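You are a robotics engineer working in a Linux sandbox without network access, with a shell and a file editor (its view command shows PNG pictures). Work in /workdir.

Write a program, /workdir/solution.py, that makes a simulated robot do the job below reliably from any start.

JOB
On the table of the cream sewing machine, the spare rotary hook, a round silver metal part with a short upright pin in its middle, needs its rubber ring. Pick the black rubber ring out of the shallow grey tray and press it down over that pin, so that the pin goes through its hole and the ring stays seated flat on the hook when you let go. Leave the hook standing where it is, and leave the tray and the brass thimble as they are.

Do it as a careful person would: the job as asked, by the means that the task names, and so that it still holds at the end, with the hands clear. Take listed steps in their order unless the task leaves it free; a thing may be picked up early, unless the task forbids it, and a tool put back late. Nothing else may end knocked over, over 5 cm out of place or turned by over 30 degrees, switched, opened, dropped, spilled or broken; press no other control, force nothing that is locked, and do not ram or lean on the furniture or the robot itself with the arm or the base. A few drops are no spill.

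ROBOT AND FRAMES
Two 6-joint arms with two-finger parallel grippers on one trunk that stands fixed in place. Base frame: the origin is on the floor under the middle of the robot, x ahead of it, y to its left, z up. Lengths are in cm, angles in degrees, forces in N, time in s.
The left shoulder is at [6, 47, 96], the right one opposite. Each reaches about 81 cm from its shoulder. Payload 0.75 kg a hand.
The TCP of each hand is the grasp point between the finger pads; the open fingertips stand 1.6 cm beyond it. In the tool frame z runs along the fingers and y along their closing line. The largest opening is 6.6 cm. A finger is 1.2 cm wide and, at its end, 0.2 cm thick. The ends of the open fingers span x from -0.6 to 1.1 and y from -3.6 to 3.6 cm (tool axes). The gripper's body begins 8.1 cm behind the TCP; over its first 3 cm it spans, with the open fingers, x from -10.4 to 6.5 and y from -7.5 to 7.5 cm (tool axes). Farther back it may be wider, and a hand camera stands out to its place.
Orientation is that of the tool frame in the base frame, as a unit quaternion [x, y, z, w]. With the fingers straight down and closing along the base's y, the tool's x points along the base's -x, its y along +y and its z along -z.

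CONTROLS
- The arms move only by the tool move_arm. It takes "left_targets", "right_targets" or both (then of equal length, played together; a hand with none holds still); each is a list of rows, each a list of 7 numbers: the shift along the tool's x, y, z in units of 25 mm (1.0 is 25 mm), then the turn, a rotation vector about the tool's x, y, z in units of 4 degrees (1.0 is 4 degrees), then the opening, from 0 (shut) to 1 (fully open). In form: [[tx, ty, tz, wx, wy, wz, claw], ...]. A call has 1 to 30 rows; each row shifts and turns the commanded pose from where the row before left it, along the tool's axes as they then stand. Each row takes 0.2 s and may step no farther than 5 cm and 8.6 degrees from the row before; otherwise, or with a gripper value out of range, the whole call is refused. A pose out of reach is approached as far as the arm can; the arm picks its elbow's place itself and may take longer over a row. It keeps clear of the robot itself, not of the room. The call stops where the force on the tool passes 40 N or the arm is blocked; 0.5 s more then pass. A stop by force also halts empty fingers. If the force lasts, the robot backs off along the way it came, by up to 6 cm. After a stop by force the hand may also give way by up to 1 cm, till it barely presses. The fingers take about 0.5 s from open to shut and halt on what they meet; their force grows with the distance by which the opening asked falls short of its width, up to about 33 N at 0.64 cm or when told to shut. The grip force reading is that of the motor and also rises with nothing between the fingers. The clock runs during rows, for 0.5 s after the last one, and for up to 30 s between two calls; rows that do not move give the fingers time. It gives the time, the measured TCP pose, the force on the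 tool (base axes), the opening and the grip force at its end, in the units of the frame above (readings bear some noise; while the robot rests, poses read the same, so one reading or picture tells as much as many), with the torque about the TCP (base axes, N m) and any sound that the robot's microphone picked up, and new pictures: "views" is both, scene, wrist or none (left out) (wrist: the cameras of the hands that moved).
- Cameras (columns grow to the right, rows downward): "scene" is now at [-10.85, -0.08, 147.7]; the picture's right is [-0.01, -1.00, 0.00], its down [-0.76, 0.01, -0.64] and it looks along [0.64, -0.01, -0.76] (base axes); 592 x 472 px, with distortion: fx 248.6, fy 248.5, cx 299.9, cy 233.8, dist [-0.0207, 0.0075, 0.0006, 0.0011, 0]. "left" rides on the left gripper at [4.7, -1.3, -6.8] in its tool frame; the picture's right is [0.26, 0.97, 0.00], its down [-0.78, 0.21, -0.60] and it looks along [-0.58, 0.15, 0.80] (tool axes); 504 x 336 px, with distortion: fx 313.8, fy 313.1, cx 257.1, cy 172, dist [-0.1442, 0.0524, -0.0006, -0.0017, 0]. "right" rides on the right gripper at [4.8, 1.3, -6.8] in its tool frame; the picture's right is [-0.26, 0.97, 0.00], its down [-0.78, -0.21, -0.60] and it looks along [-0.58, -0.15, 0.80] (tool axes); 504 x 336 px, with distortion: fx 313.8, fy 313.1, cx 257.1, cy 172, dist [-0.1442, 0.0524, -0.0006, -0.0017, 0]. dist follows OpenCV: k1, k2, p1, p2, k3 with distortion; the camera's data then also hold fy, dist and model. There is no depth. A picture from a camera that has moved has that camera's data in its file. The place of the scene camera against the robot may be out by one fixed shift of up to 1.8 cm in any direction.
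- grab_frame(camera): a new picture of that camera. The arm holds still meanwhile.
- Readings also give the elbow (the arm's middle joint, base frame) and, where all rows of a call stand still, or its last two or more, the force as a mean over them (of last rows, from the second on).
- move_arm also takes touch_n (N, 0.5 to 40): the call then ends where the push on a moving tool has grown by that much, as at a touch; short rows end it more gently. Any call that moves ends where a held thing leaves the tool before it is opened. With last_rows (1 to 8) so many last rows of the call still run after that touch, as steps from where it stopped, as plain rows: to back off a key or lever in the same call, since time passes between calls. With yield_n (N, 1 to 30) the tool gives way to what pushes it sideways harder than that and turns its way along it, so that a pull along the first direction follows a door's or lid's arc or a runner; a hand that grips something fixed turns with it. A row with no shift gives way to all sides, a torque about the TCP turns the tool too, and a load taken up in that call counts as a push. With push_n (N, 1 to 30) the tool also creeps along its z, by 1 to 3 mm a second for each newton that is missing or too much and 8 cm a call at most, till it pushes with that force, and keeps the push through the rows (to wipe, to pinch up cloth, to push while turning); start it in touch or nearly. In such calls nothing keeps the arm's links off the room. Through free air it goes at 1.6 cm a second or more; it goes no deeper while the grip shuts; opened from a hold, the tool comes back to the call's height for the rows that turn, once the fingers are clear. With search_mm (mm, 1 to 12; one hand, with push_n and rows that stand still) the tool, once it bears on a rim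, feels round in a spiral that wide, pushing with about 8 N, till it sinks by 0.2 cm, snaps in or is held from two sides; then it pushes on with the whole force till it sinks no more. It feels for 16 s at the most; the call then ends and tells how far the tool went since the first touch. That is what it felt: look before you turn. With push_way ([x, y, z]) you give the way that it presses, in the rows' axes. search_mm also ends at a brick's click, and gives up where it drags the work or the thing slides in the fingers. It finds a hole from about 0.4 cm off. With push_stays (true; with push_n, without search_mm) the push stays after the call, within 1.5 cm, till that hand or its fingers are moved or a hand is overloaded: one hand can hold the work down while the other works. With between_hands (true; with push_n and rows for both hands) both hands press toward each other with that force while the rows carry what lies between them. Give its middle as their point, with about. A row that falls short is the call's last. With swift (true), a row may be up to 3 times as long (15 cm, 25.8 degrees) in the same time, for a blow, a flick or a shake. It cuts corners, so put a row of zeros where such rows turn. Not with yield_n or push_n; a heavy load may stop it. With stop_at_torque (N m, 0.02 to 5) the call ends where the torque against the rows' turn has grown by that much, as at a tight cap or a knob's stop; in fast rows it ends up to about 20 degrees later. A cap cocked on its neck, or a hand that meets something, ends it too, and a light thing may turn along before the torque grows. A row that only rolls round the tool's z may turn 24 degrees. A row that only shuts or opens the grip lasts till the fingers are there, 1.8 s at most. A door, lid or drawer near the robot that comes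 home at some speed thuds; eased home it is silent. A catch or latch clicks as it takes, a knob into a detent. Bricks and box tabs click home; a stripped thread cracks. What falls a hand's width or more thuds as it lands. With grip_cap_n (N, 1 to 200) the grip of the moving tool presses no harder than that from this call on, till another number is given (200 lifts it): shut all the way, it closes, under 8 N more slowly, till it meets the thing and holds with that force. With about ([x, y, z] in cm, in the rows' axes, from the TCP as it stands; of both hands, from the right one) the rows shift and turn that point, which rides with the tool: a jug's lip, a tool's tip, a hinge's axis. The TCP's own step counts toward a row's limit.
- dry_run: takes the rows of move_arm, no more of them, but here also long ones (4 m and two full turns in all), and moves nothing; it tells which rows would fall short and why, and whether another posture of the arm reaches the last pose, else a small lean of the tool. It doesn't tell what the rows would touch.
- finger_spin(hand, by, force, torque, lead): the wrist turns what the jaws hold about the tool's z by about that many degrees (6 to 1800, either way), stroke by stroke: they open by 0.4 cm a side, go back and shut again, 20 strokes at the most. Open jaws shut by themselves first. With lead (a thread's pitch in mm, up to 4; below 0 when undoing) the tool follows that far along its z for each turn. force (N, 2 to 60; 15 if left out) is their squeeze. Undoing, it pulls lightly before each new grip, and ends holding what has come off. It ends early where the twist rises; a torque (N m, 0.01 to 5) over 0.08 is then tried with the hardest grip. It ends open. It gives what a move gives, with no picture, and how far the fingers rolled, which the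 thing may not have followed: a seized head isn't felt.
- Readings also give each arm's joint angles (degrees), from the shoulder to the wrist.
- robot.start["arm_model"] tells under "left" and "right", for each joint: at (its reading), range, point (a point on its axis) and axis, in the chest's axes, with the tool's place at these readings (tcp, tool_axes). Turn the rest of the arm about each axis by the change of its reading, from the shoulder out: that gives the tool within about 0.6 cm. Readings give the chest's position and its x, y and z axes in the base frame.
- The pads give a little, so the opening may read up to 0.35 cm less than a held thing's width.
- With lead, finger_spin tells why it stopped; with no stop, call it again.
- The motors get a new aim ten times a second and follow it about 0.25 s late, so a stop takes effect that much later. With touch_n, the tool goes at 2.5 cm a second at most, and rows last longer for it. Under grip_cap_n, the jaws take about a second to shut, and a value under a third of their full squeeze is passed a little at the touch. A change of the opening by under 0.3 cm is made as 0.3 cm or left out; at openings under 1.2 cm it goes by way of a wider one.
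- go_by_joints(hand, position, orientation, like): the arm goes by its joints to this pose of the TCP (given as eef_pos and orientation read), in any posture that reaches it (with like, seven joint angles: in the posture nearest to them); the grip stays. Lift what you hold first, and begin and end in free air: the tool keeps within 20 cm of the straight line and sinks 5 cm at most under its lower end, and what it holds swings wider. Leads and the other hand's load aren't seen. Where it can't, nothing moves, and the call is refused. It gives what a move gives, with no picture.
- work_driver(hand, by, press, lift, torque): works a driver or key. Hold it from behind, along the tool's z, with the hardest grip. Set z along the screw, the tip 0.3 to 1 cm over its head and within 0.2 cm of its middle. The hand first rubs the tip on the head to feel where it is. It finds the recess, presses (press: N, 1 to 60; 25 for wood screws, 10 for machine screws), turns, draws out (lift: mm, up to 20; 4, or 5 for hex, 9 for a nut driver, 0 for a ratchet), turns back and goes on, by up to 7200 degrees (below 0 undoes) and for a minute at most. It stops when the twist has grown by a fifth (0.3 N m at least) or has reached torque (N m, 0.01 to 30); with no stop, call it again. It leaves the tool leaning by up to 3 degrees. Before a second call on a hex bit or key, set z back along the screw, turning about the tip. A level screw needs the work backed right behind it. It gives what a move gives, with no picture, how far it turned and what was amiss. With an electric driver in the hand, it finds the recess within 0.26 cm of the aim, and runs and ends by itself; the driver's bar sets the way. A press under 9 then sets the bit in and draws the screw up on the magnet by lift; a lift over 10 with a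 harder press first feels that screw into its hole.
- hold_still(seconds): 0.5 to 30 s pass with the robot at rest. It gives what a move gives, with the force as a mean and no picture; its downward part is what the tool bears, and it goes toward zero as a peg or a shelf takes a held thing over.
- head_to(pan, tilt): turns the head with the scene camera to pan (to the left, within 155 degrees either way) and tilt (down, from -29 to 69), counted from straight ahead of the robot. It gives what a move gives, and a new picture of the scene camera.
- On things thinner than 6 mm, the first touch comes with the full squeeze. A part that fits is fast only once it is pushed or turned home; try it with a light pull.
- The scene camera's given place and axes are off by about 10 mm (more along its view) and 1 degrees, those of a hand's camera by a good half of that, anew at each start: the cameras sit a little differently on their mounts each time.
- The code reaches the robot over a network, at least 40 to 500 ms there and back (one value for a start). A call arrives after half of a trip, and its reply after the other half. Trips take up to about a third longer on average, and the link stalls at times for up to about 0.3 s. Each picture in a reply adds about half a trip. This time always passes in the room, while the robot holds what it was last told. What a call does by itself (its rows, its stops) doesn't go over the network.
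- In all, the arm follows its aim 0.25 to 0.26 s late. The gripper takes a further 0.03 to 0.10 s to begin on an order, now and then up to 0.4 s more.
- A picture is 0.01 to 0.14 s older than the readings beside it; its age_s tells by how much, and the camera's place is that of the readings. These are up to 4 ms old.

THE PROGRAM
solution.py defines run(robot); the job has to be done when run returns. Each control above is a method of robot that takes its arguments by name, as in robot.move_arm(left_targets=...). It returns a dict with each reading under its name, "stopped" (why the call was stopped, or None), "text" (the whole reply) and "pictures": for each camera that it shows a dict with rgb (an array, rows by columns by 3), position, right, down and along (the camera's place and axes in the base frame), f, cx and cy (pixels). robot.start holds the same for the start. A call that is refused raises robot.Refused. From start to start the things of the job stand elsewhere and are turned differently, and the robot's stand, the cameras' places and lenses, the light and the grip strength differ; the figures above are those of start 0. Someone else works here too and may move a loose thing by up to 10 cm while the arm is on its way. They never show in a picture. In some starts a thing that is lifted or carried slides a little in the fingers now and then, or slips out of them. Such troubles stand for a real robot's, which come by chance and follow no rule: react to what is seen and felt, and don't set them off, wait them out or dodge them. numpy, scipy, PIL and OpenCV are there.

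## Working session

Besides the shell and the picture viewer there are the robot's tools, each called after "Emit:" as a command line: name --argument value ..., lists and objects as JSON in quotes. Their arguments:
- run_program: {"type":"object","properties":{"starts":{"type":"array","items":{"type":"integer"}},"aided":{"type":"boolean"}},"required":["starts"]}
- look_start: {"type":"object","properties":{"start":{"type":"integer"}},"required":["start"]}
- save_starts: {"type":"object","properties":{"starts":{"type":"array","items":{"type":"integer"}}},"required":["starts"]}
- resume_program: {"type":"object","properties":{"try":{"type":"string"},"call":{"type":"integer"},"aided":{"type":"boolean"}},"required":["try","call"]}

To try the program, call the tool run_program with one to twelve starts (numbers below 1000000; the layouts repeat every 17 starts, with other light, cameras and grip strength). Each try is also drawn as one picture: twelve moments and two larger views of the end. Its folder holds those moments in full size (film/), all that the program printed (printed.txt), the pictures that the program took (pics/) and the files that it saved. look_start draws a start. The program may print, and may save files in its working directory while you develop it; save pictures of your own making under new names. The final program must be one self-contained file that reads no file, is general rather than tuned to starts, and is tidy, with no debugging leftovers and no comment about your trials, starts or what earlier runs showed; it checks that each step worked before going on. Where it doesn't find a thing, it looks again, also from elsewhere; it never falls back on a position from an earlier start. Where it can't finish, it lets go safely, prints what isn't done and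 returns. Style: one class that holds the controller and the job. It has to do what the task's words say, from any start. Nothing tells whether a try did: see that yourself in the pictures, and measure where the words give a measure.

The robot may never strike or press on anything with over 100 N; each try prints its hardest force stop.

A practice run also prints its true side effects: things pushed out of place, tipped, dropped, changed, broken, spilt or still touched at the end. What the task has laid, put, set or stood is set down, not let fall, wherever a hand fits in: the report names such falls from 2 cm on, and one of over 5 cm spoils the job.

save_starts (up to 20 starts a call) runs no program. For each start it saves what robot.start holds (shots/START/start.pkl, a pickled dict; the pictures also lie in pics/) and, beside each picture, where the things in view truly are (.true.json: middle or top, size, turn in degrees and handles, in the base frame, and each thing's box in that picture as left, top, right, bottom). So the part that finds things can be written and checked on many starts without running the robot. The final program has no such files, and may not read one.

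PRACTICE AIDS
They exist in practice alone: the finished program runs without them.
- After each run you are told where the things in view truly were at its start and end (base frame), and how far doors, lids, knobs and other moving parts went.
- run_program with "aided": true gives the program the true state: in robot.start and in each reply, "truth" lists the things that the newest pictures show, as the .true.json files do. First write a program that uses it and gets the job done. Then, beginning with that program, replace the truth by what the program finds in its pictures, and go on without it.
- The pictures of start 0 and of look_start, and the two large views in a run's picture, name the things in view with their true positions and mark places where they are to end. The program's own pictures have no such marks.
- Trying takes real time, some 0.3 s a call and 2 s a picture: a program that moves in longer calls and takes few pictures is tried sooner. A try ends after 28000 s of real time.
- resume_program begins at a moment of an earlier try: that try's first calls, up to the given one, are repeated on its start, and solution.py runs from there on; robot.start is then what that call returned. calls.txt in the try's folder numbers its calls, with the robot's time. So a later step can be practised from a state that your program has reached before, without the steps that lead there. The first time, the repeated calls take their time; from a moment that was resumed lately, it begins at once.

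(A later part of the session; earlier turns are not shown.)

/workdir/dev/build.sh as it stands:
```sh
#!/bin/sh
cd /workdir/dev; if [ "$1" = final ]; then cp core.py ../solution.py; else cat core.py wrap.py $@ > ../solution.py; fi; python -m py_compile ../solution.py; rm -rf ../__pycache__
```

Emit:
resume_program --try "047_start429" --call 26

```text
start 429: the program ran to its end; ended at 51 s after 0 calls; force stops 0; side effects: none; picture: runs/049_start429/film.png
truly, at the start (base frame, cm): new winder tyre middle [49.0, 5.6, 73.7], turned -90.0 degrees; new rotary hook middle [37.4, 14.9, 74.4], turned -119.0 degrees; new thimble middle [42.0, -10.4, 74.0], turned -90.0 degrees; coverstitch machine foot lifter middle [64.9, -6.3, 92.2], turned to 70.0 degrees (shut 0.0, open 70.0); label tray middle [49.0, 5.6, 73.5], turned 0.0 degrees; coverstitch machine needle bar middle [67.0, -15.0, 88.6], slid to 0.0 (shut 0.0, open 2.4); coverstitch machine presser foot middle [67.0, -13.5, 86.3], slid to 1.2 (shut 0.0, open 1.2)
truly, at the end (base frame, cm): new winder tyre middle [49.7, 5.8, 73.7], turned -91.0 degrees; new rotary hook middle [37.4, 14.9, 74.4], turned -119.0 degrees; label tray middle [49.5, 5.7, 73.5], turned 0.0 degrees; new thimble middle [42.0, -10.4, 74.0], turned -90.0 degrees; coverstitch machine foot lifter middle [64.9, -6.3, 92.2], turned to 70.0 degrees (shut 0.0, open 70.0); coverstitch machine feed dog middle [67.0, -14.9, 81.6], slid to 0.0 (shut -0.6, open 0.6); coverstitch machine presser foot middle [67.0, -13.5, 86.3], slid to 1.2 (shut 0.0, open 1.2); coverstitch machine looper cover middle [79.0, -22.2, 77.2], turned to 0.0 degrees (shut 0.0, open 85.0); coverstitch machine first tension knob middle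 [76.0, -19.1, 100.5], turned to 90.0 degrees (shut 0.0, open 180.0)
truly, parts that move: coverstitch machine foot lifter turns from 0 (shut) to 70 (open) degrees: 70 at the start, 70 to 70 on the way, 70 at the end; coverstitch machine needle bar slides from 0 (shut) to 24 (open) mm: 0 at the start, 0 to 0 on the way, 0 at the end; coverstitch machine presser foot slides from 0 (shut) to 12 (open) mm: 12 at the start, 12 to 12 on the way, 12 at the end; coverstitch machine looper cover turns from 0 (shut) to 85 (open) degrees: 0 at the start, 0 to 0 on the way, 0 at the end; coverstitch machine first tension knob turns from 0 (shut) to 180 (open) degrees: 90 at the start, 90 to 90 on the way, 90 at the end; coverstitch machine feed dog slides from -6 (shut) to 6 (open) mm: 0 at the start, 0 to 0 on the way, 0 at the end
50.6 stopped: None | width 3.7 | pos [49.06, 5.43, 75.61] | F [-5.1, 3.5, 1.8] | sound None
```

Emit:
resume_program --try "047_start426" --call 47

```text
start 426: the program ran to its end; ended at 85 s after 0 calls; force stops 0; side effects: none; picture: runs/050_start426/film.png
truly, at the start (base frame, cm): new winder tyre middle [39.0, 5.0, 73.7], turned -90.0 degrees; new rotary hook middle [28.5, 17.0, 74.4], turned 95.0 degrees; coverstitch machine foot lifter middle [59.9, 3.7, 92.2], turned to 70.0 degrees (shut 0.0, open 70.0); new thimble middle [32.0, -11.0, 74.0], turned -90.0 degrees; label tray middle [39.0, 5.0, 73.5], turned 0.0 degrees; coverstitch machine presser foot middle [62.0, -3.5, 86.3], slid to 1.2 (shut 0.0, open 1.2)
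truly, at the end (base frame, cm): new winder tyre middle [36.9, 10.0, 73.7], turned 33.0 degrees; new rotary hook middle [28.5, 17.0, 74.4], turned 95.0 degrees; label tray middle [39.0, 5.0, 73.5], turned 0.0 degrees; new thimble middle [32.0, -11.0, 74.0], turned -90.0 degrees; coverstitch machine foot lifter middle [59.9, 3.7, 92.2], turned to 70.0 degrees (shut 0.0, open 70.0); coverstitch machine presser foot middle [62.0, -3.5, 86.3], slid to 1.2 (shut 0.0, open 1.2); coverstitch machine needle bar middle [62.0, -5.0, 88.6], slid to 0.0 (shut 0.0, open 2.4)
truly, parts that move: coverstitch machine foot lifter turns from 0 (shut) to 70 (open) degrees: 70 at the start, 70 to 70 on the way, 70 at the end; coverstitch machine presser foot slides from 0 (shut) to 12 (open) mm: 12 at the start, 12 to 12 on the way, 12 at the end; coverstitch machine looper cover turns from 0 (shut) to 85 (open) degrees: 0 at the start, 0 to 0 on the way, 0 at the end; coverstitch machine needle bar slides from 0 (shut) to 24 (open) mm: 0 at the start, 0 to 0 on the way, 0 at the end
84.8 stopped: stopped in row 6 (left hand): the held thing left the tool; the commanded pose is now the measured one | width 0.29 | pos [34.29, 8.98, 78.6] | F [-1.0, 0.8, 0.0] | sound None
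```

```bash
cd /workdir/dev && ./build.sh final && cmp ../solution.py ../runs/047_start426/solution.py && echo "restored: identical to the version that was tried"
```

```text
restored: identical to the version that was tried
```

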